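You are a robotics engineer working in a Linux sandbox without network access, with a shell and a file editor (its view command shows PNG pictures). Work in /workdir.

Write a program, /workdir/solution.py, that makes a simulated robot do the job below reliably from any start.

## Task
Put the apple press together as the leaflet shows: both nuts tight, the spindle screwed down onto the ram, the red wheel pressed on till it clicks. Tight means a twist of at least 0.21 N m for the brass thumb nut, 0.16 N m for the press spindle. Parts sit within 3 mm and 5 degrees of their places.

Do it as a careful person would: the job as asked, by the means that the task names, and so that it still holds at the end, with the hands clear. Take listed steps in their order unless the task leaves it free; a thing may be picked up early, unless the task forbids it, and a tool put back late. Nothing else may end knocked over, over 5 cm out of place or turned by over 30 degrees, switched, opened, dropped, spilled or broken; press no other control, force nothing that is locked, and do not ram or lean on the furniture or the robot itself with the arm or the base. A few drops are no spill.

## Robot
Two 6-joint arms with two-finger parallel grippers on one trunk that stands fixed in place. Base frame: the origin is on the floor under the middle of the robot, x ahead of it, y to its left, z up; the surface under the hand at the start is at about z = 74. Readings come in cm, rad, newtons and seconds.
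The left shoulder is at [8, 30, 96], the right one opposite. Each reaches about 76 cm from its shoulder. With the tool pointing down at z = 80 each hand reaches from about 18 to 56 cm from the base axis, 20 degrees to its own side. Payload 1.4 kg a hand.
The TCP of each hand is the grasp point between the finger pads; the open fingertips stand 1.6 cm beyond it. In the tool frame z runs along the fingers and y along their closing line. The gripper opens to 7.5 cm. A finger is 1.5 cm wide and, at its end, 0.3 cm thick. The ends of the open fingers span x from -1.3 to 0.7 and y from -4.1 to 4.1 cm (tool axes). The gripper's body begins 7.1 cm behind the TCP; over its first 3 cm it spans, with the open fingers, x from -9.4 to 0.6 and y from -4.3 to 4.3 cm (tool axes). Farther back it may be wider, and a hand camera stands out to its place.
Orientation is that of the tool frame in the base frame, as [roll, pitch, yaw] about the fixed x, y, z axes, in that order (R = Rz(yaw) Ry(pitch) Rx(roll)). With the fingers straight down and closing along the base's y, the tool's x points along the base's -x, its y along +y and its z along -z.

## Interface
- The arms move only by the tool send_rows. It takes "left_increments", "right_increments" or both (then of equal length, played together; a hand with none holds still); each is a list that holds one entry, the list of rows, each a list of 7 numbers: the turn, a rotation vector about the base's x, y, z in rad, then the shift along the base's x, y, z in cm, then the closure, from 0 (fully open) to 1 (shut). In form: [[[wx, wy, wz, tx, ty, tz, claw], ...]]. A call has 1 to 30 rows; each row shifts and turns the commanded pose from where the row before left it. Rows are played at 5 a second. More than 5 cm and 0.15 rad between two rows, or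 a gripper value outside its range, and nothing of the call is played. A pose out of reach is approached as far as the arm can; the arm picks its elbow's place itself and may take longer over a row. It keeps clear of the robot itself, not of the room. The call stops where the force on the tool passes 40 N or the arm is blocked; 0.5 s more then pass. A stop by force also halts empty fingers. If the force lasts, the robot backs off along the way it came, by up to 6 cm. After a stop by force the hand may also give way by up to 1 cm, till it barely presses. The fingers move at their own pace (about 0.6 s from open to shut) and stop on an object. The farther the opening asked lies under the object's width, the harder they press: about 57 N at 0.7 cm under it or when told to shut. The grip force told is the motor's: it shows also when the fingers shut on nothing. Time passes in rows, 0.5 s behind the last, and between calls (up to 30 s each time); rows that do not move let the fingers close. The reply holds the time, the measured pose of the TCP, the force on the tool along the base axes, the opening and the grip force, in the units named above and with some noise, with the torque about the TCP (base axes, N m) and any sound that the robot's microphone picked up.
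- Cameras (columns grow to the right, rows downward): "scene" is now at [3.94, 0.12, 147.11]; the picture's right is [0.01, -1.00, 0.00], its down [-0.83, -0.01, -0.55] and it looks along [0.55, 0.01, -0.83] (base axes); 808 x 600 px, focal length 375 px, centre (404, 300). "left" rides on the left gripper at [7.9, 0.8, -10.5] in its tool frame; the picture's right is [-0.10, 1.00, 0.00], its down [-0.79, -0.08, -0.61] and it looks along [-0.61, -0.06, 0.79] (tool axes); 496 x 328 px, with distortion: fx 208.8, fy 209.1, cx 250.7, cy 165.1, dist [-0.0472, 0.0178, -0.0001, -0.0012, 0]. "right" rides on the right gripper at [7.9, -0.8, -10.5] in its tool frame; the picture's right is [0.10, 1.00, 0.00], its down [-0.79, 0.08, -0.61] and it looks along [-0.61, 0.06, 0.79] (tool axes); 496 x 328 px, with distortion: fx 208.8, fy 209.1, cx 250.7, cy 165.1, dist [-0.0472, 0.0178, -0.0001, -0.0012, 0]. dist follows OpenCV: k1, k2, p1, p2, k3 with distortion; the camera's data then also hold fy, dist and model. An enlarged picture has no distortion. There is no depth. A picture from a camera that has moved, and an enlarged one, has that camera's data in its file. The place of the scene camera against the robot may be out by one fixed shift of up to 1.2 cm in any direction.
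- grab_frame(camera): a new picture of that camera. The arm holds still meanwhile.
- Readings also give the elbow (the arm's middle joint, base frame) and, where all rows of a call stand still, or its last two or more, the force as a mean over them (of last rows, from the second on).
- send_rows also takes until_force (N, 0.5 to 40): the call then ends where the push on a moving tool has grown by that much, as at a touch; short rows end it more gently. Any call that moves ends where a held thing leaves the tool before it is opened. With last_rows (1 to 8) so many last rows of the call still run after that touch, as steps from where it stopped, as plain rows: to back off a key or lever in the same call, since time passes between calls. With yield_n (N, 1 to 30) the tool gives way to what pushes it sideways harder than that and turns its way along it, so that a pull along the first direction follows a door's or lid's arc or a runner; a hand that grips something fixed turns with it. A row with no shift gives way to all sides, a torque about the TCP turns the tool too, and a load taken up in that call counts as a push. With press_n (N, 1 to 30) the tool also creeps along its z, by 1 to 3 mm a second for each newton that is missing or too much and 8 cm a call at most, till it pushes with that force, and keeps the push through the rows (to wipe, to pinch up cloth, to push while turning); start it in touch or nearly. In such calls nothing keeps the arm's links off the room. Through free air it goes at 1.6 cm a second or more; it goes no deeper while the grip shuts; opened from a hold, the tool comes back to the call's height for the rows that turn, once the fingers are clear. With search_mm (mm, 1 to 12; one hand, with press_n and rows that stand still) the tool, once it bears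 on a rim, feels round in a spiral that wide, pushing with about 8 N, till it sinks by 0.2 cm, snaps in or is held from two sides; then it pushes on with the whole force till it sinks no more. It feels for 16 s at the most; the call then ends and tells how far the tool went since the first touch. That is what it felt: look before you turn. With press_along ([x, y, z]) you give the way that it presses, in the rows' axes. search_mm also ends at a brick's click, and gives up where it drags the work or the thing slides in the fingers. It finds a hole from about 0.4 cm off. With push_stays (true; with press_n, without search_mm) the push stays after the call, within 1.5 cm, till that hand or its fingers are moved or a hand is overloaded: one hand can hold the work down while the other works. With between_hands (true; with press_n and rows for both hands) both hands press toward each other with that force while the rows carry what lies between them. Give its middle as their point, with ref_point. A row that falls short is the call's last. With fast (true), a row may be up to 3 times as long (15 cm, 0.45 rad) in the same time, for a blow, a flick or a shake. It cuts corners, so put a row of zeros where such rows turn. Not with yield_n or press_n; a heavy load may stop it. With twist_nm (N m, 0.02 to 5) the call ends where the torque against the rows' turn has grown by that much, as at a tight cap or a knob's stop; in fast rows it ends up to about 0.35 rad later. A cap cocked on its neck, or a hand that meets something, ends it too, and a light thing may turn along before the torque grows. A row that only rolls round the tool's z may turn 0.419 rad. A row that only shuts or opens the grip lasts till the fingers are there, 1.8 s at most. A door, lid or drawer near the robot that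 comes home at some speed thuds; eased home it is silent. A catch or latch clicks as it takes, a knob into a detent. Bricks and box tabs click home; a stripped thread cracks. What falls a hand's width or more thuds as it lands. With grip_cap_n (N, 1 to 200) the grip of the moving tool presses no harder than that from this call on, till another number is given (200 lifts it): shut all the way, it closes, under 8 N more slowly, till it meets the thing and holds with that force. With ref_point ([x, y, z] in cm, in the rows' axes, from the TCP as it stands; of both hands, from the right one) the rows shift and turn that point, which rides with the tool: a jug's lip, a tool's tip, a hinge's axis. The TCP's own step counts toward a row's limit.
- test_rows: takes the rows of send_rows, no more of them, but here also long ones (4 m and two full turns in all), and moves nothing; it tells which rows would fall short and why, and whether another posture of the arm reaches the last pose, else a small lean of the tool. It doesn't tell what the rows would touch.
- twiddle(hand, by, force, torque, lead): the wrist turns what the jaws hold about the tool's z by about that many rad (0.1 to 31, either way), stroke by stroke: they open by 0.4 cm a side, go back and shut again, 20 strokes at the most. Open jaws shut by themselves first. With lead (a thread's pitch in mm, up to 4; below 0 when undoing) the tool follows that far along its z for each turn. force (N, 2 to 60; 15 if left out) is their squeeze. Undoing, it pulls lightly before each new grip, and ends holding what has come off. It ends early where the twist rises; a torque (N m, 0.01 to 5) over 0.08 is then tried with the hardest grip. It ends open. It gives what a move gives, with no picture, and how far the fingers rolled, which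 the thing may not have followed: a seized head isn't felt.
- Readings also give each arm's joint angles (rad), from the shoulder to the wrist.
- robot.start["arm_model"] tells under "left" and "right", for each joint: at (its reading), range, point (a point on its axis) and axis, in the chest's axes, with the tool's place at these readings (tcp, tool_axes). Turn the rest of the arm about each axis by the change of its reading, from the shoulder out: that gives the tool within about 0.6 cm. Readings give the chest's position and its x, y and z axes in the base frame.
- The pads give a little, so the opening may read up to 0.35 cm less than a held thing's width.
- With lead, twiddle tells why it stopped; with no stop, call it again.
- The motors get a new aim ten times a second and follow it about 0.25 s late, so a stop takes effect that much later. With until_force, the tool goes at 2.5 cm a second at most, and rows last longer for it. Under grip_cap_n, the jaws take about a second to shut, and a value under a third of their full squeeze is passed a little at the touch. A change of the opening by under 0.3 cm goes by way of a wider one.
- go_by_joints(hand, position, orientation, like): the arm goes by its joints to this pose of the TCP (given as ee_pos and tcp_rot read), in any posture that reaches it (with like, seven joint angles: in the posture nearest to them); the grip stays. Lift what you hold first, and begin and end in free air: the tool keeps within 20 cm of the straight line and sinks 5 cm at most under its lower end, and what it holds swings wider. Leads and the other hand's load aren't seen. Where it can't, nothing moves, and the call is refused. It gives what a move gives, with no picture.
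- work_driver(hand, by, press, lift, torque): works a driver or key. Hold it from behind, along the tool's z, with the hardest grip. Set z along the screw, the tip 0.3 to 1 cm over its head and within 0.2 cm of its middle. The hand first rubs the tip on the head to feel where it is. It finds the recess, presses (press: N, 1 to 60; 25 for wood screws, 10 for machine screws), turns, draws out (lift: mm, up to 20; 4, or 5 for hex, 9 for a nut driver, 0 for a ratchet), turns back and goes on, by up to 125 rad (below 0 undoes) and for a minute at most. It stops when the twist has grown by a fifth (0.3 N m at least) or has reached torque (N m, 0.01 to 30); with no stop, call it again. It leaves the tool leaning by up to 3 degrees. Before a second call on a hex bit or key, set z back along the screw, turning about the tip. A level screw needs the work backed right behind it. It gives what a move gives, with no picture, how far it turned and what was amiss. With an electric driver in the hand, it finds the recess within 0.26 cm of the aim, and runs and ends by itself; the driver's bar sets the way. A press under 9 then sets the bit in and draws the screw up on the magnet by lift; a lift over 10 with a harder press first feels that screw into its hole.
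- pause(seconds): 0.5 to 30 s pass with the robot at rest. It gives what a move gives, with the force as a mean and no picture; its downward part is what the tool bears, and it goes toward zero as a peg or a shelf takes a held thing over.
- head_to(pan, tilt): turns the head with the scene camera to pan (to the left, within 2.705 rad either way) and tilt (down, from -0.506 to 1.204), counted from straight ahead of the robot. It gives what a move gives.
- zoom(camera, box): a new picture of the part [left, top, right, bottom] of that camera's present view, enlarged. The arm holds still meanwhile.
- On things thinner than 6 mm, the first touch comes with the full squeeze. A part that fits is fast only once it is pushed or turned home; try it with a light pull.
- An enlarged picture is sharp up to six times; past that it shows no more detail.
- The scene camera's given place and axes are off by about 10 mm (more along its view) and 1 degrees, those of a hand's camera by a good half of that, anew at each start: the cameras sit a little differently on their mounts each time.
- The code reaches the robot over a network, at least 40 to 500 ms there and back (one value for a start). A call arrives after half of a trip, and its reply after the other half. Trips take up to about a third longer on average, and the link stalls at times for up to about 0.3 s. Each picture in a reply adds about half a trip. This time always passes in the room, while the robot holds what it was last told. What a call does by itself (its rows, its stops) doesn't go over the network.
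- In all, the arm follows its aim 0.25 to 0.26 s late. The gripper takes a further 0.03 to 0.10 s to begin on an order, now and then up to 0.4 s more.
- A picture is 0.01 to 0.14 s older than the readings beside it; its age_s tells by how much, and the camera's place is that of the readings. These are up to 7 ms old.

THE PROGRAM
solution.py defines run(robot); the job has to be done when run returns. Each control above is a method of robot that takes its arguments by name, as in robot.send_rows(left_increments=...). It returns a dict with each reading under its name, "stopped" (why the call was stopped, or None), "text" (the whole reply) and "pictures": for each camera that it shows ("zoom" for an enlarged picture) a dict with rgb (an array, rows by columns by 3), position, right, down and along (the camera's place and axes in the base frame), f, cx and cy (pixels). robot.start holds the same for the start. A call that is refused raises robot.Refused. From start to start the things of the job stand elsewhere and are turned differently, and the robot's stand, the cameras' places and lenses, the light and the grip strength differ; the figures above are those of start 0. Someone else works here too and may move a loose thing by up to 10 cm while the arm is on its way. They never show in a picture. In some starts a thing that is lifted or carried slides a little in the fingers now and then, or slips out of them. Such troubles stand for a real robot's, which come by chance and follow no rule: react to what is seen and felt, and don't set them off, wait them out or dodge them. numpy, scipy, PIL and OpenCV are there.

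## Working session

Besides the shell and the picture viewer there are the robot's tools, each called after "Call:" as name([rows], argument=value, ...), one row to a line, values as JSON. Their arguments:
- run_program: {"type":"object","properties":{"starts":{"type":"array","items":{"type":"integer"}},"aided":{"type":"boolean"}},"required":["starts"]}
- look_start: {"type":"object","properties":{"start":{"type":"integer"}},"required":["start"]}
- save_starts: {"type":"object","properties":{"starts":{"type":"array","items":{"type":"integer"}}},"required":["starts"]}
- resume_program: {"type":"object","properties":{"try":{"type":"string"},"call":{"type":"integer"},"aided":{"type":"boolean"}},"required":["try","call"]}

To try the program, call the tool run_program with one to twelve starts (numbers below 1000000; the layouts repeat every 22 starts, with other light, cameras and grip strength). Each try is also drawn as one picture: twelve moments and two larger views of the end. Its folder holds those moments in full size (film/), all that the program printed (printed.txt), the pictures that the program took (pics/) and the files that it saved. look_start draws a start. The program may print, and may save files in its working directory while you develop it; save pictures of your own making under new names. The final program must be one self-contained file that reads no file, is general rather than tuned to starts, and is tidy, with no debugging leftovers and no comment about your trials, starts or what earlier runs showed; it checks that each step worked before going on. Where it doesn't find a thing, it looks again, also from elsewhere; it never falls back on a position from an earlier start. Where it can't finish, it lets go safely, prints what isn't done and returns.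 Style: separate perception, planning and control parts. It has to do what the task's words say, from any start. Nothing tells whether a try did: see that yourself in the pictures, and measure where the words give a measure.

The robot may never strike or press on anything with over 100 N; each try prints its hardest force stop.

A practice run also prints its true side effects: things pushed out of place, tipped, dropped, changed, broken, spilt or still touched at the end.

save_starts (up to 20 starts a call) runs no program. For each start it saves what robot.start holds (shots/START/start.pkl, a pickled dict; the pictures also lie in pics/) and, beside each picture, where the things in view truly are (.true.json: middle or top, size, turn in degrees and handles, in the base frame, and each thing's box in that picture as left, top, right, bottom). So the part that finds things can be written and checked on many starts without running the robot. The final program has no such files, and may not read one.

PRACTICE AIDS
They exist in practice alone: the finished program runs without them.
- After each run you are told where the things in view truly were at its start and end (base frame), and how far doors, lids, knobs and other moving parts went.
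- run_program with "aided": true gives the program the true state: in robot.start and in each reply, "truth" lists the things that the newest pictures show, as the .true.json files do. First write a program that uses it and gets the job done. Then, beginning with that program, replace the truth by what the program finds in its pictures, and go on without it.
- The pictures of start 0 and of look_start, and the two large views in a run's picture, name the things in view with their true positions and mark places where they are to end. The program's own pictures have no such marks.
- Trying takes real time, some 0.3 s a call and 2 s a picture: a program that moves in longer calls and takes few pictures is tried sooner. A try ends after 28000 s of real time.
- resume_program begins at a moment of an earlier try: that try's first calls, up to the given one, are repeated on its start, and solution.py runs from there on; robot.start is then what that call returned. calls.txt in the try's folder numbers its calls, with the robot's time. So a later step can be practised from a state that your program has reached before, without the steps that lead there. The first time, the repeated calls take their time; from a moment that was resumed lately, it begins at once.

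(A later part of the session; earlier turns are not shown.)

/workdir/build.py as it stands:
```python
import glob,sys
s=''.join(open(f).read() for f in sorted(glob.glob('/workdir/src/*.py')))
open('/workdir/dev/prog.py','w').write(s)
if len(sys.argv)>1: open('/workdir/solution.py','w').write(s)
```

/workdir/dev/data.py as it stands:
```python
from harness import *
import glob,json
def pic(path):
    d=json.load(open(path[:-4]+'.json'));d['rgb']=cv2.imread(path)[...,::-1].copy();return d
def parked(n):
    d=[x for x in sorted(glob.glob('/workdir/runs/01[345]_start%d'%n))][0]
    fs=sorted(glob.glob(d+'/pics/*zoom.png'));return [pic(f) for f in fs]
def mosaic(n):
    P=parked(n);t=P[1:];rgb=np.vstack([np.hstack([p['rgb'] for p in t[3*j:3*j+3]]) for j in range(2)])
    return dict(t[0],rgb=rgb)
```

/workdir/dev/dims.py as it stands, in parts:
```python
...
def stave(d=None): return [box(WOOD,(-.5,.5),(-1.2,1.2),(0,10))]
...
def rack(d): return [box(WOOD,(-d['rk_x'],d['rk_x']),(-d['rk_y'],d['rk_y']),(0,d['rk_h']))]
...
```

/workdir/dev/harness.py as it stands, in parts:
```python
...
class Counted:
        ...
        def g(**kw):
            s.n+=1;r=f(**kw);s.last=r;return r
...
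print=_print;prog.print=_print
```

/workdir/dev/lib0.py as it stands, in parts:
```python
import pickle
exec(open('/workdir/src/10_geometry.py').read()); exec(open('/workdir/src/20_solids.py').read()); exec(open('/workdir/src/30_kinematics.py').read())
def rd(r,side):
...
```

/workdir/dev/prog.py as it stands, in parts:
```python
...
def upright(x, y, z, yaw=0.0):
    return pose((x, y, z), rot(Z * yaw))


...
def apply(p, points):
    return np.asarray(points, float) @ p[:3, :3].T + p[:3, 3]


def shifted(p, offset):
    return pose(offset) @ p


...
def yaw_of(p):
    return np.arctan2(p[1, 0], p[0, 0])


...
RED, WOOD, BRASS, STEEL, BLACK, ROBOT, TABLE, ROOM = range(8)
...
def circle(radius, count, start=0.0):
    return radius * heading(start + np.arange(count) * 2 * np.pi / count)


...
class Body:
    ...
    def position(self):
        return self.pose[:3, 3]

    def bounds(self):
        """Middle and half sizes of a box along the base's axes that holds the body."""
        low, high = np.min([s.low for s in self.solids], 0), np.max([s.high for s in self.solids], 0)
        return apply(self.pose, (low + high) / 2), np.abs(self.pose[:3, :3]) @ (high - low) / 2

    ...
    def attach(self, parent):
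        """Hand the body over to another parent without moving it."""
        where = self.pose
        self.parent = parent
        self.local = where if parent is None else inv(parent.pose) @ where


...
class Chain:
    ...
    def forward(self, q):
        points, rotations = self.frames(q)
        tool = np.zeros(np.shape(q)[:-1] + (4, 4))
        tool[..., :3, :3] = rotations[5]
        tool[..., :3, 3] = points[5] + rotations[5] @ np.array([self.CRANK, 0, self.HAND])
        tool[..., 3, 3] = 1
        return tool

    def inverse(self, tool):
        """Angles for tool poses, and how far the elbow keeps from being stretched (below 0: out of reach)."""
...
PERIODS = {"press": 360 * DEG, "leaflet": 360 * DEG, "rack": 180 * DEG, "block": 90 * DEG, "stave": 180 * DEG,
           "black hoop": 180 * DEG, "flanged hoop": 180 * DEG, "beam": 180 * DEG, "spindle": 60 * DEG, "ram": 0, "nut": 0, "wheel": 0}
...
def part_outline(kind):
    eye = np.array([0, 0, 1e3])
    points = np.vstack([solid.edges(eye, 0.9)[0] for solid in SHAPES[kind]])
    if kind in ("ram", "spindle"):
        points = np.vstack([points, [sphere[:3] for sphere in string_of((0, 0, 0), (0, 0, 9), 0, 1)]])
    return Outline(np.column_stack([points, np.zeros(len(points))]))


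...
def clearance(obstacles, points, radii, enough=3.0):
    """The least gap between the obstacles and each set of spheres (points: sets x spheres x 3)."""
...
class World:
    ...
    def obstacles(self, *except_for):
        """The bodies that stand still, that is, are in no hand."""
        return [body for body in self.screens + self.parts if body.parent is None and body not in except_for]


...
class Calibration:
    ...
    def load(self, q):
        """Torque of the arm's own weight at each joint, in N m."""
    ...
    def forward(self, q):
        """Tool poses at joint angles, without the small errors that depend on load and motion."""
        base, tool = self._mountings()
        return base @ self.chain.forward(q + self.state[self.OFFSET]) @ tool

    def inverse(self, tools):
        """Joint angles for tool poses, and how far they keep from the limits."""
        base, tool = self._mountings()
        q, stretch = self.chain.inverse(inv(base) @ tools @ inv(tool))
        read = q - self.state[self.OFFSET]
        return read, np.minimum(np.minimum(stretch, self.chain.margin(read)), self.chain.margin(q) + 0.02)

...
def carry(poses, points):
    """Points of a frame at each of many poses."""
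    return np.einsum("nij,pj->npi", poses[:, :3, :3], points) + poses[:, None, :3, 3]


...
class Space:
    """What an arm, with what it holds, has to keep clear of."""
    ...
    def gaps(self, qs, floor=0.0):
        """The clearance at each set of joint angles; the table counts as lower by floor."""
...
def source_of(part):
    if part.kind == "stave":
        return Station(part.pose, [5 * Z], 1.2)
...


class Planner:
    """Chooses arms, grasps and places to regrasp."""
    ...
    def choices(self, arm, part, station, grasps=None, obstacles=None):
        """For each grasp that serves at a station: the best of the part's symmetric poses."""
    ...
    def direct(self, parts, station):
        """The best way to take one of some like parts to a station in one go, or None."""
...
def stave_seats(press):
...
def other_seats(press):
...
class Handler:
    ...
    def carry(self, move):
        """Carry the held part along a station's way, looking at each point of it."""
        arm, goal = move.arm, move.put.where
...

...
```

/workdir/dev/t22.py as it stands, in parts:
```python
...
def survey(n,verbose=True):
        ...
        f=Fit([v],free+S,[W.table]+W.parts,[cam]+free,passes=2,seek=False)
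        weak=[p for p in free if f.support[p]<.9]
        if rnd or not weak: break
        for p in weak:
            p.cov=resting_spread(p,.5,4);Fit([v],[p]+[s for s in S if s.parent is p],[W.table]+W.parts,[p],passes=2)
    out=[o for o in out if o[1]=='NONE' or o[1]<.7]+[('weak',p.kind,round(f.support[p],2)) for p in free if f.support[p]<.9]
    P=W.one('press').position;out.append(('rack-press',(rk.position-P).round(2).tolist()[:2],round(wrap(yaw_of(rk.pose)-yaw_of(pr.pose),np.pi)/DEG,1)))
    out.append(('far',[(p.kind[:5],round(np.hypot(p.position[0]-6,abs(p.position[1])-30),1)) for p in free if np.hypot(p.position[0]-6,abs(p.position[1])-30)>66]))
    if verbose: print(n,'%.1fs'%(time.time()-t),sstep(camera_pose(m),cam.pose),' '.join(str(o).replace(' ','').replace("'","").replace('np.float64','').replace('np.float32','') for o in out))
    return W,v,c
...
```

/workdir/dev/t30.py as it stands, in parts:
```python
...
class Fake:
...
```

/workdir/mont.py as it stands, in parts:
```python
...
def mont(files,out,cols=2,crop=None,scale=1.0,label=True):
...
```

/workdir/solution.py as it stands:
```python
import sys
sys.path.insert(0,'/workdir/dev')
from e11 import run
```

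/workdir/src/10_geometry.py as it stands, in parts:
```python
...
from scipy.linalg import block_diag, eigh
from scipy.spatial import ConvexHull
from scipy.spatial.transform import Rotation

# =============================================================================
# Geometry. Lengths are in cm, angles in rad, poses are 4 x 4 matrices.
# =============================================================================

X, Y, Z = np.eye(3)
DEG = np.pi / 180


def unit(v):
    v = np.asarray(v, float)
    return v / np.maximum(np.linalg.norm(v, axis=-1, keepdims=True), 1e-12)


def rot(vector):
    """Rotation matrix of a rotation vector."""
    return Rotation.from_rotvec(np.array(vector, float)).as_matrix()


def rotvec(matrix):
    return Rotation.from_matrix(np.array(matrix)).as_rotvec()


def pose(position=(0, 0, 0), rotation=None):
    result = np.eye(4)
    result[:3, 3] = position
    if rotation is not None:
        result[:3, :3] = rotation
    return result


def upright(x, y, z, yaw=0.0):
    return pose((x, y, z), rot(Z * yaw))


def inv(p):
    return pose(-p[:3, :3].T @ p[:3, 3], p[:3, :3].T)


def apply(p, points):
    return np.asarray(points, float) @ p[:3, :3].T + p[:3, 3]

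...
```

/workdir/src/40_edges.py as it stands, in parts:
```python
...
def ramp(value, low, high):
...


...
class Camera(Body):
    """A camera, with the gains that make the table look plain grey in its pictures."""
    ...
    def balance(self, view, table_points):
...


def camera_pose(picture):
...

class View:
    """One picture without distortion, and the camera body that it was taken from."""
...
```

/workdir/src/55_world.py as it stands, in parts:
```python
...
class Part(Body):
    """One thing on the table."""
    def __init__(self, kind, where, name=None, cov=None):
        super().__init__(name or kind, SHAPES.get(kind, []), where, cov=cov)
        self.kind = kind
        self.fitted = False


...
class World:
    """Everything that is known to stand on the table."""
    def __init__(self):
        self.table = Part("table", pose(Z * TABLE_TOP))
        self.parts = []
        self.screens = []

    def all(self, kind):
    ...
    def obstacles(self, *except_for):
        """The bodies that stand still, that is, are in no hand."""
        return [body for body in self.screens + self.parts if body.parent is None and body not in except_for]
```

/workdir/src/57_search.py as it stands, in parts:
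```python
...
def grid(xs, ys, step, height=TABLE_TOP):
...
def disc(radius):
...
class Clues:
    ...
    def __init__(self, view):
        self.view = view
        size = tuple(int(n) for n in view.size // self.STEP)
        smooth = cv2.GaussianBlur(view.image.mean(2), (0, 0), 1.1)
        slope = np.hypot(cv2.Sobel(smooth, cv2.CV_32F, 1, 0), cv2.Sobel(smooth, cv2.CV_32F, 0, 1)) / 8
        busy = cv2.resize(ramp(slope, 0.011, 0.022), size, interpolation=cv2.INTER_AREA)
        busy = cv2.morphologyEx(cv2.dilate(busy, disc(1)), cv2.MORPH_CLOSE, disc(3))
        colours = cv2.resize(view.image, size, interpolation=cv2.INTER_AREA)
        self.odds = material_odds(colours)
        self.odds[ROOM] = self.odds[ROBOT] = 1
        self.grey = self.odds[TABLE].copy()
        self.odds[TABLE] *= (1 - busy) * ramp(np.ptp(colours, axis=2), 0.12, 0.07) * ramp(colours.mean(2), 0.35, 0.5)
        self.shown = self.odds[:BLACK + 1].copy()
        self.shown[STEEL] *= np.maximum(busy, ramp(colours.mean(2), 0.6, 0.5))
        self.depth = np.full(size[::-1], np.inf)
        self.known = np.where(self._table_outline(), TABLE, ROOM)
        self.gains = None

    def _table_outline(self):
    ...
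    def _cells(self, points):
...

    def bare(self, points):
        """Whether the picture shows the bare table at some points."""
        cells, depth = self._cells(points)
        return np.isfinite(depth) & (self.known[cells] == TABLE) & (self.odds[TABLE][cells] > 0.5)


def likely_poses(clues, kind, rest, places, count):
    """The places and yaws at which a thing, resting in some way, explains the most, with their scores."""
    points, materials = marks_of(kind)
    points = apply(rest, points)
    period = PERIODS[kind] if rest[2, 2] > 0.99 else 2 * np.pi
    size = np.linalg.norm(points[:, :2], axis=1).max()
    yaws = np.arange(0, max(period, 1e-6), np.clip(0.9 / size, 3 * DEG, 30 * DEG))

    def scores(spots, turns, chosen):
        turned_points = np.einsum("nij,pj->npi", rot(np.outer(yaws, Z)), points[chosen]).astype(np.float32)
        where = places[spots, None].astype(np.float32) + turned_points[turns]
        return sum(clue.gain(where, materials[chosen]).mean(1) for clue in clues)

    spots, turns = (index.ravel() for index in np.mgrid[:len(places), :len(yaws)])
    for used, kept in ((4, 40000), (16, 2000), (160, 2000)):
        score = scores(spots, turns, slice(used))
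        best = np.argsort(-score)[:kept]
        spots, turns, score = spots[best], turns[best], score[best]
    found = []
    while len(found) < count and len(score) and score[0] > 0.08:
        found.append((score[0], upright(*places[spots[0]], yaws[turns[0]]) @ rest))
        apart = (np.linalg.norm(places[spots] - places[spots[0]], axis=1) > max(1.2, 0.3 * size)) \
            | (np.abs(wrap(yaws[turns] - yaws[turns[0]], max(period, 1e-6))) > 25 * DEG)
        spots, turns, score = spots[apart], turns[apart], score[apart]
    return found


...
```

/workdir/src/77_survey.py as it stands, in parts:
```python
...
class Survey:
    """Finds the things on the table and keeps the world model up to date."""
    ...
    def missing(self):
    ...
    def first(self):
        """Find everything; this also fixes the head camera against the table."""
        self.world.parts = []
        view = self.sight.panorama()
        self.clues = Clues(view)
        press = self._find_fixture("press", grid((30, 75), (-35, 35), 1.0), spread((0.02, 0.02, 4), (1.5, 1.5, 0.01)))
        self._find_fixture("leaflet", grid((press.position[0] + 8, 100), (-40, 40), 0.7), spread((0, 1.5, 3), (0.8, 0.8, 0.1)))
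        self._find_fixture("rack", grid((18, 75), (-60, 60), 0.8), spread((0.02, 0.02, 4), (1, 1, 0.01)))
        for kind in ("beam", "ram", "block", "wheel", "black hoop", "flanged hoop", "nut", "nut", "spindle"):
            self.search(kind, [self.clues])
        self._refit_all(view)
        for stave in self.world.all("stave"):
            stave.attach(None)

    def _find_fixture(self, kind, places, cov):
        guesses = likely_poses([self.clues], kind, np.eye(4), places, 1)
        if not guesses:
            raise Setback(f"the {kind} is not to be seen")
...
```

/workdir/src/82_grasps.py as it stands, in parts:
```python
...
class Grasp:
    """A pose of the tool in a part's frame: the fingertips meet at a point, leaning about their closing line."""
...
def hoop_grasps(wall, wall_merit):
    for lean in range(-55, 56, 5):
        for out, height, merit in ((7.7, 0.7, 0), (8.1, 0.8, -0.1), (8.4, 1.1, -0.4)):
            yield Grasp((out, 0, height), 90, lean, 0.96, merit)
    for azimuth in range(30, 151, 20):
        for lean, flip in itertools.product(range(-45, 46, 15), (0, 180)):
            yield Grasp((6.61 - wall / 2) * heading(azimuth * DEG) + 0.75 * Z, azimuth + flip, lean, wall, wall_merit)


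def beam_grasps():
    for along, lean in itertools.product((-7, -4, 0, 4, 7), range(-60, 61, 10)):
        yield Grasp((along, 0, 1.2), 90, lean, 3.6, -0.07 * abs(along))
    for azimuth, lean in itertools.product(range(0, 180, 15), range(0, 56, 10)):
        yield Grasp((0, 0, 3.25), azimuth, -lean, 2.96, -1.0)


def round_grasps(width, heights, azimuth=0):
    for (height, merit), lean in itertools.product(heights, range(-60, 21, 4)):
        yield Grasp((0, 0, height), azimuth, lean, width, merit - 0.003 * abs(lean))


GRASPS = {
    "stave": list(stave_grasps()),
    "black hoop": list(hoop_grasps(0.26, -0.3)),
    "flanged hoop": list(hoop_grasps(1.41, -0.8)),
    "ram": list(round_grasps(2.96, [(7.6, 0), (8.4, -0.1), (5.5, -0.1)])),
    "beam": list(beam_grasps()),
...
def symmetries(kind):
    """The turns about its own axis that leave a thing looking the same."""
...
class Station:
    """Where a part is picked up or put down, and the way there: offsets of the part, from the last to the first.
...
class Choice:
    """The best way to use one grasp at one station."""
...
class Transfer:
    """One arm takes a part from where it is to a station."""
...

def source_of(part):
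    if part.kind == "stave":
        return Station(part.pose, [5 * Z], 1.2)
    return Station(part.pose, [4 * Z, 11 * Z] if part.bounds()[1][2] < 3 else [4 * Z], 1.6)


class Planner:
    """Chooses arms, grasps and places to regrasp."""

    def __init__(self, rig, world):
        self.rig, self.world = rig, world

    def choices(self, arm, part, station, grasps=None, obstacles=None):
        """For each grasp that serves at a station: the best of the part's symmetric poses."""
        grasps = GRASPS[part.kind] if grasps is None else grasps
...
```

```bash
cd /workdir/dev && cat > t43.py <<'EOF'
from t30 import *
def world(n):
    W=pickle.load(open('/workdir/dev/world%d.pkl'%n,'rb'))
    for s in W.all('stave'): s.attach(None)
    for p in W.parts+[W.table]: p.solids=SHAPES[p.kind]
    return W
def gs(g): return 'w%.1f/%d@%s'%(g.width,g.lean,','.join('%.1f'%v for v in apply(g.tool,PINCH)))
if __name__=='__main__':
  for n in map(int,sys.argv[1:]):
    W=world(n);rig=Rig(Fake(n));P=Planner(rig,W);pr=W.one('press');t=time.time()
    print('==',n,pr.position[:2].round(0),round(yaw_of(pr.pose)/DEG))
    for s,seat in zip(W.all('stave'),stave_seats(pr)): s.local=seat.where;s.fitted=True
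    for seat in other_seats(pr):
        ps=[p for p in W.all(seat.kind) if not p.fitted]
        if not ps: print(seat.kind,'missing');continue
        p=ps[0];out=[]
        for arm in rig.arms:
            put=P.choices(arm,p,seat);get=P.choices(arm,p,source_of(p))
            b=max(put,key=lambda g:put[g].rating+g.merit,default=None);c=max(get,key=lambda g:get[g].rating+g.merit,default=None)
            out.append('%s put %d %s get %d %s'%(arm.name[0],len(put),'%s %.1f'%(gs(b),put[b].rating) if b else '-',len(get),'%.1f'%get[c].rating if c else '-'))
        m=P.direct(ps,seat)
        print('%-12s'%seat.kind,p.position[:2].round(0),round(yaw_of(p.pose)/DEG),' | '.join(out),'=>',(m.arm.name[0],round(m.rating,1)) if m else None)
        p=m.part if m else p
        p.local=seat.where;p.fitted=True
EOF
time python3 t43.py 0 2 5 8 18 | sed 's/np.float64//g'
```

```text
== 0 [52. -0.] 0
black hoop   [59. 25.] 89 l put 0 - get 32 -0.4 | r put 0 - get 0 - => None
flanged hoop [ 63. -29.] 166 l put 17 w1.0/-45@8.4,0.0,1.1 -0.5 get 0 - | r put 17 w1.0/-45@8.4,0.0,1.1 -0.4 get 23 -0.2 => ('r', (-1.3))
ram          [ 41. -20.] 0 l put 21 w3.0/-36@0.0,0.0,7.6 -0.1 get 24 -0.0 | r put 21 w3.0/-36@0.0,0.0,7.6 -0.1 get 63 -0.0 => ('r', (-0.2))
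beam         [ 31. -26.] 90 l put 25 w3.6/-60@0.0,0.0,1.2 -0.3 get 20 -0.2 | r put 25 w3.6/-60@0.0,0.0,1.2 -0.3 get 116 -0.2 => ('r', (-0.9))
nut          [ 49. -19.] 0 l put 8 w3.1/-48@0.0,0.0,1.1 -0.4 get 3 -0.6 | r put 24 w3.1/-28@0.0,0.0,1.2 -0.4 get 37 -0.2 => ('r', (-0.8))
nut          [ 48. -36.] 0 l put 24 w3.1/-28@0.0,0.0,1.2 -0.4 get 0 - | r put 8 w3.1/-48@0.0,0.0,1.1 -0.4 get 37 -0.2 => ('r', (-1.2))
spindle      [63. -6.] 25 l put 5 w2.8/-52@0.0,0.0,8.0 -0.0 get 0 - | r put 5 w2.8/-52@0.0,0.0,8.0 -0.0 get 0 - => None
wheel        [ 56. -47.] 0 l put 12 w3.2/-44@0.0,0.0,1.6 -0.2 get 0 - | r put 12 w3.2/-44@0.0,0.0,1.6 -0.2 get 32 -0.1 => ('r', (-0.5))
== 2 [ 56. -14.] 2
black hoop   [62. 28.] 81 l put 0 - get 31 -0.5 | r put 0 - get 0 - => None
flanged hoop [ 63. -39.] 89 l put 0 - get 0 - | r put 29 w1.0/-40@8.1,0.0,0.8 -0.4 get 9 -0.8 => None
ram          [ 47. -34.] 0 l put 4 w3.0/-60@0.0,0.0,7.6 -0.2 get 0 - | r put 25 w3.0/-32@0.0,0.0,7.6 -0.1 get 63 -0.0 => ('r', (-0.2))
beam         [ 48. -53.] 0 l put 0 - get 0 - | r put 15 w3.0/-40@0.0,0.0,3.3 -0.0 get 89 -0.2 => ('r', (-1.1))
nut          [ 49. -61.] 0 l put 0 - get 0 - | r put 22 w3.1/-28@0.0,0.0,1.2 -0.4 get 31 -0.3 => ('r', (-0.8))
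nut          [ 49. -61.] 0 l put 10 w3.1/-44@0.0,0.0,1.1 -0.4 get 0 - | r put 14 w3.1/-40@0.0,0.0,1.1 -0.4 get 31 -0.3 => ('r', (-1.0))
spindle      [ 38. -25.] 12 l put 0 - get 6 -0.0 | r put 6 w2.8/-44@0.0,0.0,8.0 -0.0 get 21 -0.0 => ('r', (-0.1))
wheel        [ 68. -58.] 0 l put 0 - get 0 - | r put 14 w3.2/-40@0.0,0.0,1.6 -0.2 get 2 -0.3 => ('r', (-0.6))
== 5 [ 46. -10.] 0
black hoop   [56. 15.] 42 l put 0 - get 56 -0.3 | r put 0 - get 0 - => None
flanged hoop [ 58. -29.] 106 l put 11 w1.4/-30@5.1,3.0,0.8 -0.3 get 0 - | r put 52 w1.0/-25@8.1,0.0,0.8 -0.2 get 22 -0.3 => ('r', (-1.1))
ram          [ 45. -60.] 0 l put 18 w3.0/-40@0.0,0.0,7.6 -0.1 get 0 - | r put 46 w3.0/-16@0.0,0.0,7.6 -0.0 get 63 -0.0 => ('r', (-0.1))
beam         [ 31. -29.] 61 l put 17 w3.6/-60@0.0,0.0,1.2 -0.2 get 5 -0.0 | r put 69 w3.6/-40@0.0,0.0,1.2 -0.1 get 118 -0.2 => ('r', (-0.4))
nut          [ 31. -64.] 0 l put 5 w3.1/-60@0.0,0.0,1.1 -0.4 get 0 - | r put 37 w3.1/-12@0.0,0.0,1.2 -0.2 get 37 -0.2 => ('r', (-0.7))
nut          [ 31. -52.] 0 l put 24 w3.1/-24@0.0,0.0,1.1 -0.3 get 0 - | r put 22 w3.1/-28@0.0,0.0,1.2 -0.4 get 37 -0.2 => ('r', (-0.8))
spindle      [ 46. -34.] 26 l put 4 w2.8/-52@0.0,0.0,8.0 -0.0 get 0 - | r put 10 w2.8/-32@0.0,0.0,8.0 -0.0 get 21 -0.0 => ('r', (-0.1))
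wheel        [ 58. -46.] 0 l put 10 w3.2/-48@0.0,0.0,1.6 -0.2 get 0 - | r put 22 w3.2/-24@0.0,0.0,1.6 -0.2 get 26 -0.1 => ('r', (-0.4))
== 8 [60. -4.] 1
black hoop   [69. 28.] 162 l put 0 - get 3 -1.1 | r put 0 - get 0 - => None
flanged hoop [ 69. -27.] 114 l put 4 w1.4/-45@5.1,3.0,0.8 -0.7 get 0 - | r put 7 w1.4/-45@-2.0,5.5,0.8 -0.7 get 2 -1.0 => ('r', (-2.5))
ram          [ 54. -27.] 0 l put 8 w3.0/-52@0.0,0.0,7.6 -0.1 get 0 - | r put 13 w3.0/-48@0.0,0.0,7.6 -0.1 get 63 -0.0 => ('r', (-0.3))
beam         [ 43. -28.] 91 l put 0 - get 1 -0.6 | r put 4 w3.0/-50@0.0,0.0,3.2 -0.0 get 120 -0.3 => ('r', (-1.0))
nut          [ 59. -43.] 0 l put 0 - get 0 - | r put 14 w3.1/-36@0.0,0.0,1.1 -0.4 get 23 -0.4 => ('r', (-0.9))
nut          [ 57. -37.] 0 l put 12 w3.1/-44@0.0,0.0,1.1 -0.4 get 0 - | r put 4 w3.1/-60@0.0,0.0,1.1 -0.4 get 15 -0.3 => None
spindle      [44. -3.] 44 l put 0 - get 21 -0.0 | r put 2 w2.8/-60@0.0,0.0,8.0 -0.0 get 21 -0.1 => ('r', (-0.2))
wheel        [ 71. -49.] 0 l put 4 w3.2/-60@0.0,0.0,1.6 -0.2 get 0 - | r put 7 w3.2/-52@0.0,0.0,1.6 -0.2 get 2 -0.2 => ('r', (-0.6))
== 18 [63. -1.] 0
black hoop   [70. 30.] 122 l put 0 - get 1 -1.1 | r put 0 - get 0 - => None
flanged hoop [ 69. -29.] 90 l put 4 w1.4/-45@0.0,5.9,0.8 -0.7 get 0 - | r put 5 w1.4/-45@0.0,5.9,0.8 -0.7 get 0 - => None
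ram          [ 46. -12.] 0 l put 7 w3.0/-56@0.0,0.0,7.6 -0.2 get 28 -0.0 | r put 7 w3.0/-52@0.0,0.0,7.6 -0.1 get 63 -0.0 => ('r', (-0.3))
beam         [ 43. -34.] 85 l put 0 - get 0 - | r put 0 - get 120 -0.3 => None
nut          [ 51. -39.] 0 l put 0 - get 0 - | r put 10 w3.1/-44@0.0,0.0,1.1 -0.4 get 37 -0.2 => ('r', (-1.0))
nut          [ 59. -34.] 0 l put 10 w3.1/-44@0.0,0.0,1.1 -0.4 get 0 - | r put 0 - get 13 -0.4 => None
spindle      [ 51. -24.] 31 l put 0 - get 1 -0.5 | r put 0 - get 21 -0.0 => None
wheel        [ 66. -47.] 0 l put 2 w3.2/-60@0.0,0.0,1.6 -0.2 get 0 - | r put 4 w3.2/-60@0.0,0.0,1.6 -0.2 get 10 -0.1 => None
real	0m20.147s
user	0m23.916s
sys	0m0.283s
```

```bash
cd /workdir/dev && cat > t44.py <<'EOF'
from t43 import *
n=0;W=world(n);rig=Rig(Fake(n));P=Planner(rig,W);pr=W.one('press')
print(rig.left.chain.low/DEG,rig.left.chain.high/DEG)
for s,seat in zip(W.all('stave'),stave_seats(pr)): s.local=seat.where;s.fitted=True
seat=other_seats(pr)[0];p=W.one('black hoop')
for g in GRASPS['black hoop']:
    if g.width>.9 and abs(apply(g.tool,PINCH)[0]-8.1)<.01 and g.lean in(-55,-50,-45,-40,-30,-20):
      for arm in rig.arms:
        T=seat.where@upright(0,0,0,np.pi)@g.tool;sp=Space(arm,W.obstacles(p),g.width+.8)
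        q,m=arm.calibration.inverse(np.array([shifted(T,h*Z) for h in (0,2.5,8.8,10.5)]))
        pts=carry(arm.calibration.forward(q[:1]),sp.outline.points)
        worst=min(W.obstacles(p),key=lambda b:clearance([b],pts,sp.outline.radii)[0])
        print(g.lean,arm.name[0],(q[0]/DEG).round(0),m,sp.gaps(q,.25),worst.name)
EOF
python3 t44.py
```

```text
[-173.  -88.    2.  -88.  -88. -118.] [148. 118. 175.  88.  88. 118.]
-55 l [-31.  87.  14. 130. -25. 161.] [-1.   -1.01 -1.1  -1.13] [-1.89 -1.66 -2.3  -1.25] press
-55 r [  31.   87.   14.  130.   25. -161.] [-0.99 -1.01 -1.09 -1.12] [-1.88 -1.6  -2.23 -1.23] press
-50 l [-32.  86.  14. 126. -24. 158.] [-0.86 -0.89 -0.98 -1.02] [-1.16 -1.22 -1.27  0.07] stave
-50 r [  32.   86.   14.  126.   24. -158.] [-0.86 -0.88 -0.98 -1.02] [-1.1  -1.23 -1.25  0.09] stave
-45 l [-32.  84.  14. 122. -22. 156.] [-0.73 -0.76 -0.87 -0.91] [-0.76 -0.37  0.13  1.47] stave
-45 r [  32.   84.   14.  122.   22. -156.] [-0.72 -0.75 -0.86 -0.9 ] [-0.75 -0.31  0.15  1.49] stave
-40 l [-33.  83.  14. 119. -21. 153.] [-0.62 -0.63 -0.75 -0.79] [-0.02 -0.04  1.6   2.95] stave
-40 r [  33.   83.   14.  119.   21. -154.] [-0.62 -0.62 -0.74 -0.78] [-0.05 -0.02  1.62  2.98] stave
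-30 l [-35.  81.  14. 111. -17. 149.] [-0.54 -0.54 -0.56 -0.59] [-1.04 -0.45  3.    3.  ] stave
-30 r [  35.   81.   14.  111.   17. -149.] [-0.54 -0.54 -0.56 -0.59] [-1.02 -0.5   3.    3.  ] stave
-20 l [-37.  70.  31.  95. -12. 145.] [-0.47 -0.47 -0.47 -0.47] [-0.92 -0.52  2.15  3.  ] stave
-20 r [  37.   70.   32.   94.   12. -145.] [-0.47 -0.47 -0.47 -0.47] [-0.92 -0.52  2.11  2.99] stave
```

```bash
cd /workdir && python3 - <<'EOF'
p='src/82_grasps.py';s=open(p).read()
s=s.replace('''    for lean in range(-55, 56, 5):
        for out, height, merit in ((7.7, 0.7, 0), (8.1, 0.8, -0.1), (8.4, 1.1, -0.4)):
            yield Grasp((out, 0, height), 90, lean, 0.96, merit)
    for azimuth in range(30, 151, 20):
        for lean, flip in itertools.product(range(-45, 46, 15), (0, 180)):
''','''    for lean, azimuth in itertools.product(range(-55, 31, 5), (90, 270)):
        for out, height, merit in ((7.7, 0.7, 0), (8.1, 0.8, -0.1), (8.4, 1.1, -0.4)):
            yield Grasp((out, 0, height), azimuth, lean, 0.96, merit)
    for azimuth in range(30, 151, 15):
        for lean, flip in itertools.product(range(-50, 31, 10), (0, 180)):
''')
s=s.replace('''itertools.product((-7, -4, 0, 4, 7), range(-60, 61, 10))''','''itertools.product((-7, -4, 0, 4, 7), range(-60, 31, 5))''')
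s=s.replace('''itertools.product(range(0, 180, 15), range(0, 56, 10))''','''itertools.product(range(0, 180, 15), range(0, 66, 8))''')
s=s.replace('''range(-60, 21, 4)):
        yield Grasp((0, 0, height)''','''range(-80, 21, 4)):
        yield Grasp((0, 0, height)''')
open(p,'w').write(s)
EOF
python3 build.py; cd dev; time python3 t43.py 0 2 5 8 18 | sed 's/np.float64//g' | grep -v "ram\|wheel"
```

```text
== 0 [52. -0.] 0
black hoop   [59. 25.] 89 l put 15 w1.0/-45@7.7,0.0,0.7 -0.3 get 66 -0.4 | r put 15 w1.0/-45@7.7,0.0,0.7 -0.3 get 0 - => None
flanged hoop [ 63. -29.] 166 l put 70 w1.0/-55@7.7,0.0,0.7 -0.2 get 0 - | r put 70 w1.0/-55@7.7,0.0,0.7 -0.2 get 67 -0.4 => ('r', (-0.7))
beam         [ 31. -26.] 90 l put 38 w3.6/-60@0.0,0.0,1.2 -0.3 get 35 -0.2 | r put 39 w3.6/-60@0.0,0.0,1.2 -0.3 get 168 -0.2 => ('l', (-1.0))
nut          [ 49. -19.] 0 l put 18 w3.1/-80@0.0,0.0,1.1 -0.3 get 3 -0.6 | r put 34 w3.1/-28@0.0,0.0,1.2 -0.4 get 37 -0.2 => ('r', (-0.8))
nut          [ 48. -36.] 0 l put 34 w3.1/-28@0.0,0.0,1.2 -0.4 get 0 - | r put 18 w3.1/-80@0.0,0.0,1.1 -0.3 get 37 -0.2 => ('r', (-1.2))
spindle      [63. -6.] 25 l put 10 w2.8/-52@0.0,0.0,8.0 -0.0 get 0 - | r put 10 w2.8/-52@0.0,0.0,8.0 -0.0 get 2 -0.5 => ('r', (-0.7))
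== 2 [ 56. -14.] 2
black hoop   [62. 28.] 81 l put 3 w1.0/-55@7.7,0.0,0.7 -0.4 get 63 -0.5 | r put 15 w1.0/-50@7.7,0.0,0.7 -0.3 get 0 - => None
flanged hoop [ 63. -39.] 89 l put 7 w1.0/-55@7.7,0.0,0.7 -0.4 get 0 - | r put 87 w1.0/-55@7.7,0.0,0.7 -0.2 get 20 -0.7 => None
beam         [ 48. -53.] 0 l put 4 w3.0/-64@0.0,0.0,3.2 -0.0 get 0 - | r put 35 w3.0/-40@0.0,0.0,3.3 -0.0 get 135 -0.2 => ('r', (-1.1))
nut          [ 49. -61.] 0 l put 0 - get 0 - | r put 32 w3.1/-28@0.0,0.0,1.2 -0.4 get 31 -0.3 => ('r', (-0.8))
nut          [ 49. -61.] 0 l put 20 w3.1/-80@0.0,0.0,1.1 -0.3 get 0 - | r put 24 w3.1/-80@0.0,0.0,1.1 -0.3 get 31 -0.3 => ('r', (-1.0))
spindle      [ 38. -25.] 12 l put 4 w2.8/-72@0.0,0.0,8.0 -0.0 get 10 -0.0 | r put 11 w2.8/-44@0.0,0.0,8.0 -0.0 get 25 -0.0 => ('r', (-0.1))
== 5 [ 46. -10.] 0
black hoop   [56. 15.] 42 l put 15 w1.0/-45@7.7,0.0,0.7 -0.3 get 107 -0.4 | r put 15 w1.0/-45@7.7,0.0,0.7 -0.3 get 7 -0.7 => ('l', (-2.3))
flanged hoop [ 58. -29.] 106 l put 44 w1.0/-45@7.7,0.0,0.7 -0.2 get 0 - | r put 125 w1.0/-55@7.7,0.0,0.7 -0.2 get 52 -0.3 => ('r', (-1.1))
beam         [ 31. -29.] 61 l put 34 w3.6/-55@0.0,0.0,1.2 -0.2 get 10 -0.0 | r put 110 w3.6/-40@0.0,0.0,1.2 -0.1 get 171 -0.2 => ('r', (-0.4))
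nut          [ 31. -64.] 0 l put 15 w3.1/-80@0.0,0.0,1.1 -0.3 get 0 - | r put 47 w3.1/-12@0.0,0.0,1.2 -0.2 get 37 -0.2 => ('r', (-0.7))
nut          [ 31. -52.] 0 l put 34 w3.1/-24@0.0,0.0,1.1 -0.3 get 0 - | r put 32 w3.1/-28@0.0,0.0,1.2 -0.4 get 37 -0.2 => ('r', (-0.8))
spindle      [ 46. -34.] 26 l put 9 w2.8/-52@0.0,0.0,8.0 -0.0 get 0 - | r put 15 w2.8/-32@0.0,0.0,8.0 -0.0 get 25 -0.0 => ('r', (-0.1))
== 8 [60. -4.] 1
black hoop   [69. 28.] 162 l put 14 w1.0/-45@7.7,0.0,0.7 -0.3 get 26 -0.2 | r put 15 w1.0/-50@7.7,0.0,0.7 -0.3 get 0 - => ('l', (-0.8))
flanged hoop [ 69. -27.] 114 l put 25 w1.0/-55@7.7,0.0,0.7 -0.2 get 0 - | r put 39 w1.0/-55@7.7,0.0,0.7 -0.2 get 3 -1.0 => ('r', (-3.0))
beam         [ 43. -28.] 91 l put 8 w3.0/-64@0.0,0.0,3.2 -0.0 get 4 -0.6 | r put 17 w3.0/-56@0.0,0.0,3.2 -0.0 get 177 -0.3 => ('r', (-1.1))
nut          [ 59. -43.] 0 l put 10 w3.1/-80@0.0,0.0,1.1 -0.3 get 0 - | r put 24 w3.1/-36@0.0,0.0,1.1 -0.4 get 23 -0.4 => ('r', (-0.9))
nut          [ 57. -37.] 0 l put 22 w3.1/-80@0.0,0.0,1.1 -0.3 get 0 - | r put 14 w3.1/-80@0.0,0.0,1.1 -0.3 get 15 -0.3 => None
spindle      [44. -3.] 44 l put 5 w2.8/-68@0.0,0.0,8.0 -0.0 get 25 -0.0 | r put 7 w2.8/-60@0.0,0.0,8.0 -0.0 get 25 -0.1 => ('r', (-0.2))
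== 18 [63. -1.] 0
black hoop   [70. 30.] 122 l put 14 w1.0/-50@7.7,0.0,0.7 -0.3 get 2 -1.0 | r put 15 w1.0/-50@7.7,0.0,0.7 -0.3 get 0 - => None
flanged hoop [ 69. -29.] 90 l put 22 w1.0/-55@7.7,0.0,0.7 -0.2 get 0 - | r put 28 w1.0/-55@7.7,0.0,0.7 -0.2 get 7 -1.0 => None
beam         [ 43. -34.] 85 l put 8 w3.0/-64@0.0,0.0,3.2 -0.0 get 0 - | r put 8 w3.0/-64@0.0,0.0,3.2 -0.0 get 177 -0.3 => ('r', (-1.2))
nut          [ 51. -39.] 0 l put 10 w3.1/-80@0.0,0.0,1.1 -0.3 get 0 - | r put 20 w3.1/-80@0.0,0.0,1.1 -0.3 get 37 -0.2 => ('r', (-1.0))
nut          [ 59. -34.] 0 l put 20 w3.1/-80@0.0,0.0,1.1 -0.3 get 0 - | r put 10 w3.1/-80@0.0,0.0,1.1 -0.3 get 13 -0.4 => None
spindle      [ 51. -24.] 31 l put 5 w2.8/-72@0.0,0.0,8.0 -0.0 get 5 -0.0 | r put 5 w2.8/-68@0.0,0.0,8.0 -0.0 get 25 -0.0 => ('r', (-0.2))
real	0m30.683s
user	0m40.592s
sys	0m0.487s
```

```bash
cd /workdir && python3 - <<'EOF'
p='src/82_grasps.py';s=open(p).read()
head=s[:s.index('class Planner:')]
head=head.replace('''def source_of(part):
    if part.kind == "stave":
        return Station(part.pose, [5 * Z], 1.2)
    return Station(part.pose, [4 * Z, 11 * Z] if part.bounds()[1][2] < 3 else [4 * Z], 1.6)
''','''def resting_place(kind, where):
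    """The station of a part that rests, or is to rest, on the table or in the rack."""
    if kind == "stave":
        return Station(where, [5 * Z], 1.2)
    return Station(where, [4 * Z] if kind in ("ram", "spindle") else [4 * Z, 10 * Z], 1.6)
''')
open(p,'w').write(head.rstrip()+'\n')
open('src/83_planner.py','w').write('''

# =============================================================================
# Planning: which arm takes which part where, and with which grasp
# =============================================================================

def best_of(moves):
    return max((move for move in moves if move is not None), key=lambda move: move.rating, default=None)


def favourites(choices, count=14):
    """The better half of some choices, thinned out evenly."""
    ranked = sorted(choices, key=lambda grasp: -choices[grasp].rating - grasp.merit)
    ranked = ranked[:max(count, len(ranked) // 2)]
    return {grasp: choices[grasp] for grasp in ranked[::max(len(ranked) // count, 1)]}


class Planner:
    """Rates grasps by reach and room: 0 is at ease, -2 is awkward."""

    REGRASP = 0.5

    def __init__(self, rig, world):
        self.rig, self.world = rig, world

    @staticmethod
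    def _reach(arm, tools, offsets):
        """Joint angles for tool poses at some offsets, and the poses' ratings for reach alone."""
        qs, margins = arm.calibration.inverse(np.array([pose(offset) @ tools for offset in offsets]))
        margin = margins.min(0)
        rating = -1.2 * ramp(margin, 0.25, 0) ** 2 - 0.05 * np.sum(qs[0, ..., 4:] ** 2, -1)
        return qs, np.where(margin > 0.015, rating, -np.inf)

    def _rate(self, space, tools, offsets, ratings):
        """Lowers the ratings of tool poses that lack room or reach at some offsets, to -inf for impossible ones."""
        qs, reach = self._reach(space.arm, tools, offsets)
        gap = np.where(np.isfinite(reach + ratings), np.inf, -1.0)
        for q in qs:
            alive = np.flatnonzero(gap > 0.05)
            if len(alive):
                gap[alive] = np.minimum(gap[alive], space.gaps(q[alive], floor=0.25))
        room = -1.5 * ramp(gap, 0.6, 0) ** 2 - 0.3 * ramp(gap, 2, 0)
        return np.where(gap > 0.05, np.minimum(reach + room, ratings), -np.inf)

    def choices(self, arm, kind, station, obstacles, grasps=None):
        """For each grasp that serves at a station: the best of the part's symmetric poses."""
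        grasps = GRASPS[kind] if grasps is None else grasps
        wheres = station.where @ symmetries(kind)
        found = {}
        for width in {grasp.width for grasp in grasps}:
            alike = [grasp for grasp in grasps if grasp.width == width]
            tools = (wheres @ np.array([grasp.tool for grasp in alike])[:, None]).reshape(-1, 4, 4)
            space = Space(arm, obstacles, width + station.room)
            way = self._rate(space, tools, station.way, np.zeros(len(tools)))
            for early, cost in station.early:
                ratings = self._rate(space, tools, [early * Z], way).reshape(len(alike), -1) - cost
                for grasp, row in zip(alike, ratings):
                    if row.max() > (found[grasp].rating if grasp in found else -np.inf):
                        found[grasp] = Choice(row.max(), wheres[row.argmax()], early)
        return found

    def ease(self, kind, station, obstacles, grasps=None):
        """The best rating that any arm gets at a station; grasps may be given for each arm."""
        return max((choice.rating + grasp.merit for arm in self.rig.arms
                    for grasp, choice in self.choices(arm, kind, station, obstacles, grasps and grasps[arm]).items()), default=-9)

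    def direct(self, parts, station):
        """The best way to take one of some like parts to a station in one go, or None."""
        moves = []
        for arm in self.rig.arms:
            nearest = sorted(parts, key=lambda part: np.linalg.norm(part.position[:2] - arm.chain.origin[:2]))
            puts = self.choices(arm, parts[0].kind, station, self.world.obstacles(nearest[0]))
            for part in nearest[:5] if puts else ():
                source = resting_place(part.kind, part.pose)
                gets = self.choices(arm, part.kind, source, self.world.obstacles(part), list(puts))
                moves += [Transfer(arm, part, grasp, source, get, station, puts[grasp]) for grasp, get in gets.items()]
        return best_of(moves)

    def by_way_of(self, wheres, part, seat, later=()):
        """The best way to set a part down in one of some poses, from where it can go on to its seat, or None.

        Later bodies will stand in the way by the time that it goes on.
        """
        kind, source, now = part.kind, resting_place(part.kind, part.pose), self.world.obstacles(part)
        gets = {arm: favourites(self.choices(arm, kind, source, now)) for arm in self.rig.arms}
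        puts = {arm: favourites(self.choices(arm, kind, seat, now + list(later))) for arm in self.rig.arms}
        room = clearance(now, carry(wheres, part_outline(kind).points[::3]), 0, 12)
        detour = np.linalg.norm(wheres[:, :2, 3] - part.position[:2], axis=1) \\
            + 2 * np.linalg.norm(wheres[:, :2, 3] - seat.where[:2, 3], axis=1)
        bonus = np.where(room > 2.5, 0.03 * room, -np.inf) - 0.003 * detour
        hope = self._hope(kind, wheres, gets) + np.maximum(self._hope(kind, wheres, puts), -6) + bonus
        moves = []
        for k in [k for k in np.argsort(-hope)[:24] if np.isfinite(hope[k])]:
            station = resting_place(kind, wheres[k])
            move = best_of(Transfer(arm, part, grasp, source, gets[arm][grasp], station, put) for arm in self.rig.arms
                           for grasp, put in self.choices(arm, kind, station, now, list(gets[arm])).items())
            if move is not None:
                onward = [get.rating + grasp.merit + puts[arm][grasp].rating for arm in self.rig.arms
                          for grasp, get in self.choices(arm, kind, station, now + list(later), list(puts[arm])).items()]
                move.rating = 0.6 * move.rating + max(onward, default=-6) + bonus[k] - self.REGRASP
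                moves.append(move)
        return best_of(moves)

    def _hope(self, kind, wheres, choices):
        """For each pose of a part, the best rating that some grasps might get there if nothing were in the way."""
        hope = np.full(len(wheres), -np.inf)
        alike = wheres[:, None] @ symmetries(kind)[::1 if PERIODS[kind] else 3]
        for arm, own in choices.items():
            for grasp, choice in own.items():
                reach = self._reach(arm, alike @ grasp.tool, [0 * Z, 8 * Z])[1].max(1)
                hope = np.maximum(hope, reach + choice.rating + grasp.merit)
        return hope

    def stave_order(self, seats, staves):
        """The order in which to fill the pockets: the one that can best be filled last is taken out first."""
        fixed = [body for body in self.world.obstacles() if body.fitted]
        source = resting_place("stave", staves[0].pose)
        usable = {arm: list(self.choices(arm, "stave", source, fixed)) or None for arm in self.rig.arms}
        stand_ins = {seat: Part("stave", seat.where) for seat in seats}
        order = []
        while stand_ins:
            order.insert(0, max(stand_ins, key=lambda seat: self.ease(
                "stave", seat, fixed + [part for other, part in stand_ins.items() if other is not seat], usable)))
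            del stand_ins[order[0]]
        return order
''')
p='src/55_world.py';s=open(p).read()
s=s.replace("self.fitted = False","self.fitted = kind in (\"press\", \"rack\", \"block\", \"leaflet\")")
s=s.replace('''        self.screens = []
''','''        self.floor = np.zeros((0, 3))
''').replace("self.screens + self.parts","self.parts")
s+='''
    def resting_poses(self, kind):
        """Poses in which a part could stand on the open table, other parts not considered."""
        size = np.linalg.norm(part_outline(kind).points[:, :2], axis=1).max() + 1.5
        spots = grid((24, 68), (-60, 60), 4.0)
        rims = (spots[:, None] + circle(size, 12)).reshape(-1, 3)
        spots = spots[(KDTree(self.floor).query(rims)[0] < 1).reshape(len(spots), -1).all(1)]
        return np.array([upright(*spot, yaw) for spot in spots for yaw in np.arange(0, max(PERIODS[kind] - DEG, DEG), 30 * DEG)])
'''
open(p,'w').write(s)
p='src/10_geometry.py';s=open(p).read()
s=s.replace('import ConvexHull','import ConvexHull, KDTree')
open(p,'w').write(s)
p='src/57_search.py';s=open(p).read()
old=s[s.index('    def bare(self'):s.index('def likely_poses')]
s=s.replace(old,'''    def on_table(self, points):
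        """Whether some points lie on the table, with nothing unknown on them."""
        cells, depth = self._cells(points)
        plain = (self.odds[TABLE][cells] > 0.5) | (cv2.dilate(np.isfinite(self.depth).astype(np.uint8), disc(6))[cells] > 0)
        return np.isfinite(depth) & self.table[cells] & plain


''')
s=s.replace('''        self.known = np.where(self._table_outline(), TABLE, ROOM)
''','''        self.table = self._table_outline()
        self.known = np.where(self.table, TABLE, ROOM)
''')
open(p,'w').write(s)
p='src/77_survey.py';s=open(p).read()
s=s.replace('''            stave.attach(None)

''','''            stave.attach(None)
        points = grid((14, 84), (-75, 75), 1.0)
        self.world.floor = points[self.clues.on_table(points)]

''')
open(p,'w').write(s)
EOF
python3 build.py; cd dev; cat > t45.py <<'EOF'
from t43 import *
import data
def full_world(n):
    class S_(Sight):
        def panorama(s):
            m=data.mosaic(n);s.head=Camera('scene',m,camera_pose(m));v=View(m,s.head);s.head.balance(v,grid((38,80),(-50,50),1.5));return v
        def bodies(s): return [s.world.table]+s.world.parts
    W=World();sv=Survey(S_(None,W));sv.first();return W,sv
if __name__=='__main__':
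    ims=[]
    for n in range(20):
        t=time.time();W,sv=full_world(n);pickle.dump(W,open('world%d.pkl'%n,'wb'));print(n,sv.missing(),len(W.floor),W.floor[:,0].min(),W.floor[:,1].min(),W.floor[:,1].max(),'%.0fs'%(time.time()-t),flush=True)
        im=np.zeros((71,151),'uint8');im[(84-W.floor[:,0]).astype(int),(75-W.floor[:,1]).astype(int)]=120
        for w in W.resting_poses('black hoop'): im[int(84-w[0,3]),int(75-w[1,3])]=255
        ims.append(cv2.cvtColor(cv2.resize(im,None,fx=2,fy=2,interpolation=0),cv2.COLOR_GRAY2BGR))
    mont(ims,'/workdir/v/a.png',4)
EOF
python3 t45.py
```

```text
0 [] 7875 28.0 -69.0 69.0 7s
1 [] 7082 34.0 -64.0 75.0 6s
2 [] 6937 30.0 -75.0 56.0 7s
3 [] 7669 28.0 -75.0 59.0 7s
4 [] 8055 26.0 -69.0 70.0 7s
5 [] 8452 22.0 -75.0 59.0 7s
6 ['nut', 'spindle'] 8015 27.0 -75.0 63.0 7s
7 [] 8029 27.0 -69.0 69.0 7s
8 [] 6836 35.0 -73.0 66.0 6s
9 [] 7766 28.0 -65.0 75.0 7s
10 [] 7950 27.0 -74.0 64.0 7s
11 [] 7329 31.0 -66.0 73.0 7s
12 [] 8075 27.0 -70.0 69.0 8s
13 [] 7892 28.0 -69.0 69.0 7s
14 [] 8030 27.0 -68.0 70.0 6s
15 [] 7343 32.0 -70.0 69.0 7s
16 [] 6394 39.0 -74.0 65.0 7s
17 [] 7906 27.0 -69.0 70.0 7s
18 [] 6463 38.0 -70.0 68.0 7s
19 [] 8495 22.0 -75.0 60.0 7s
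```

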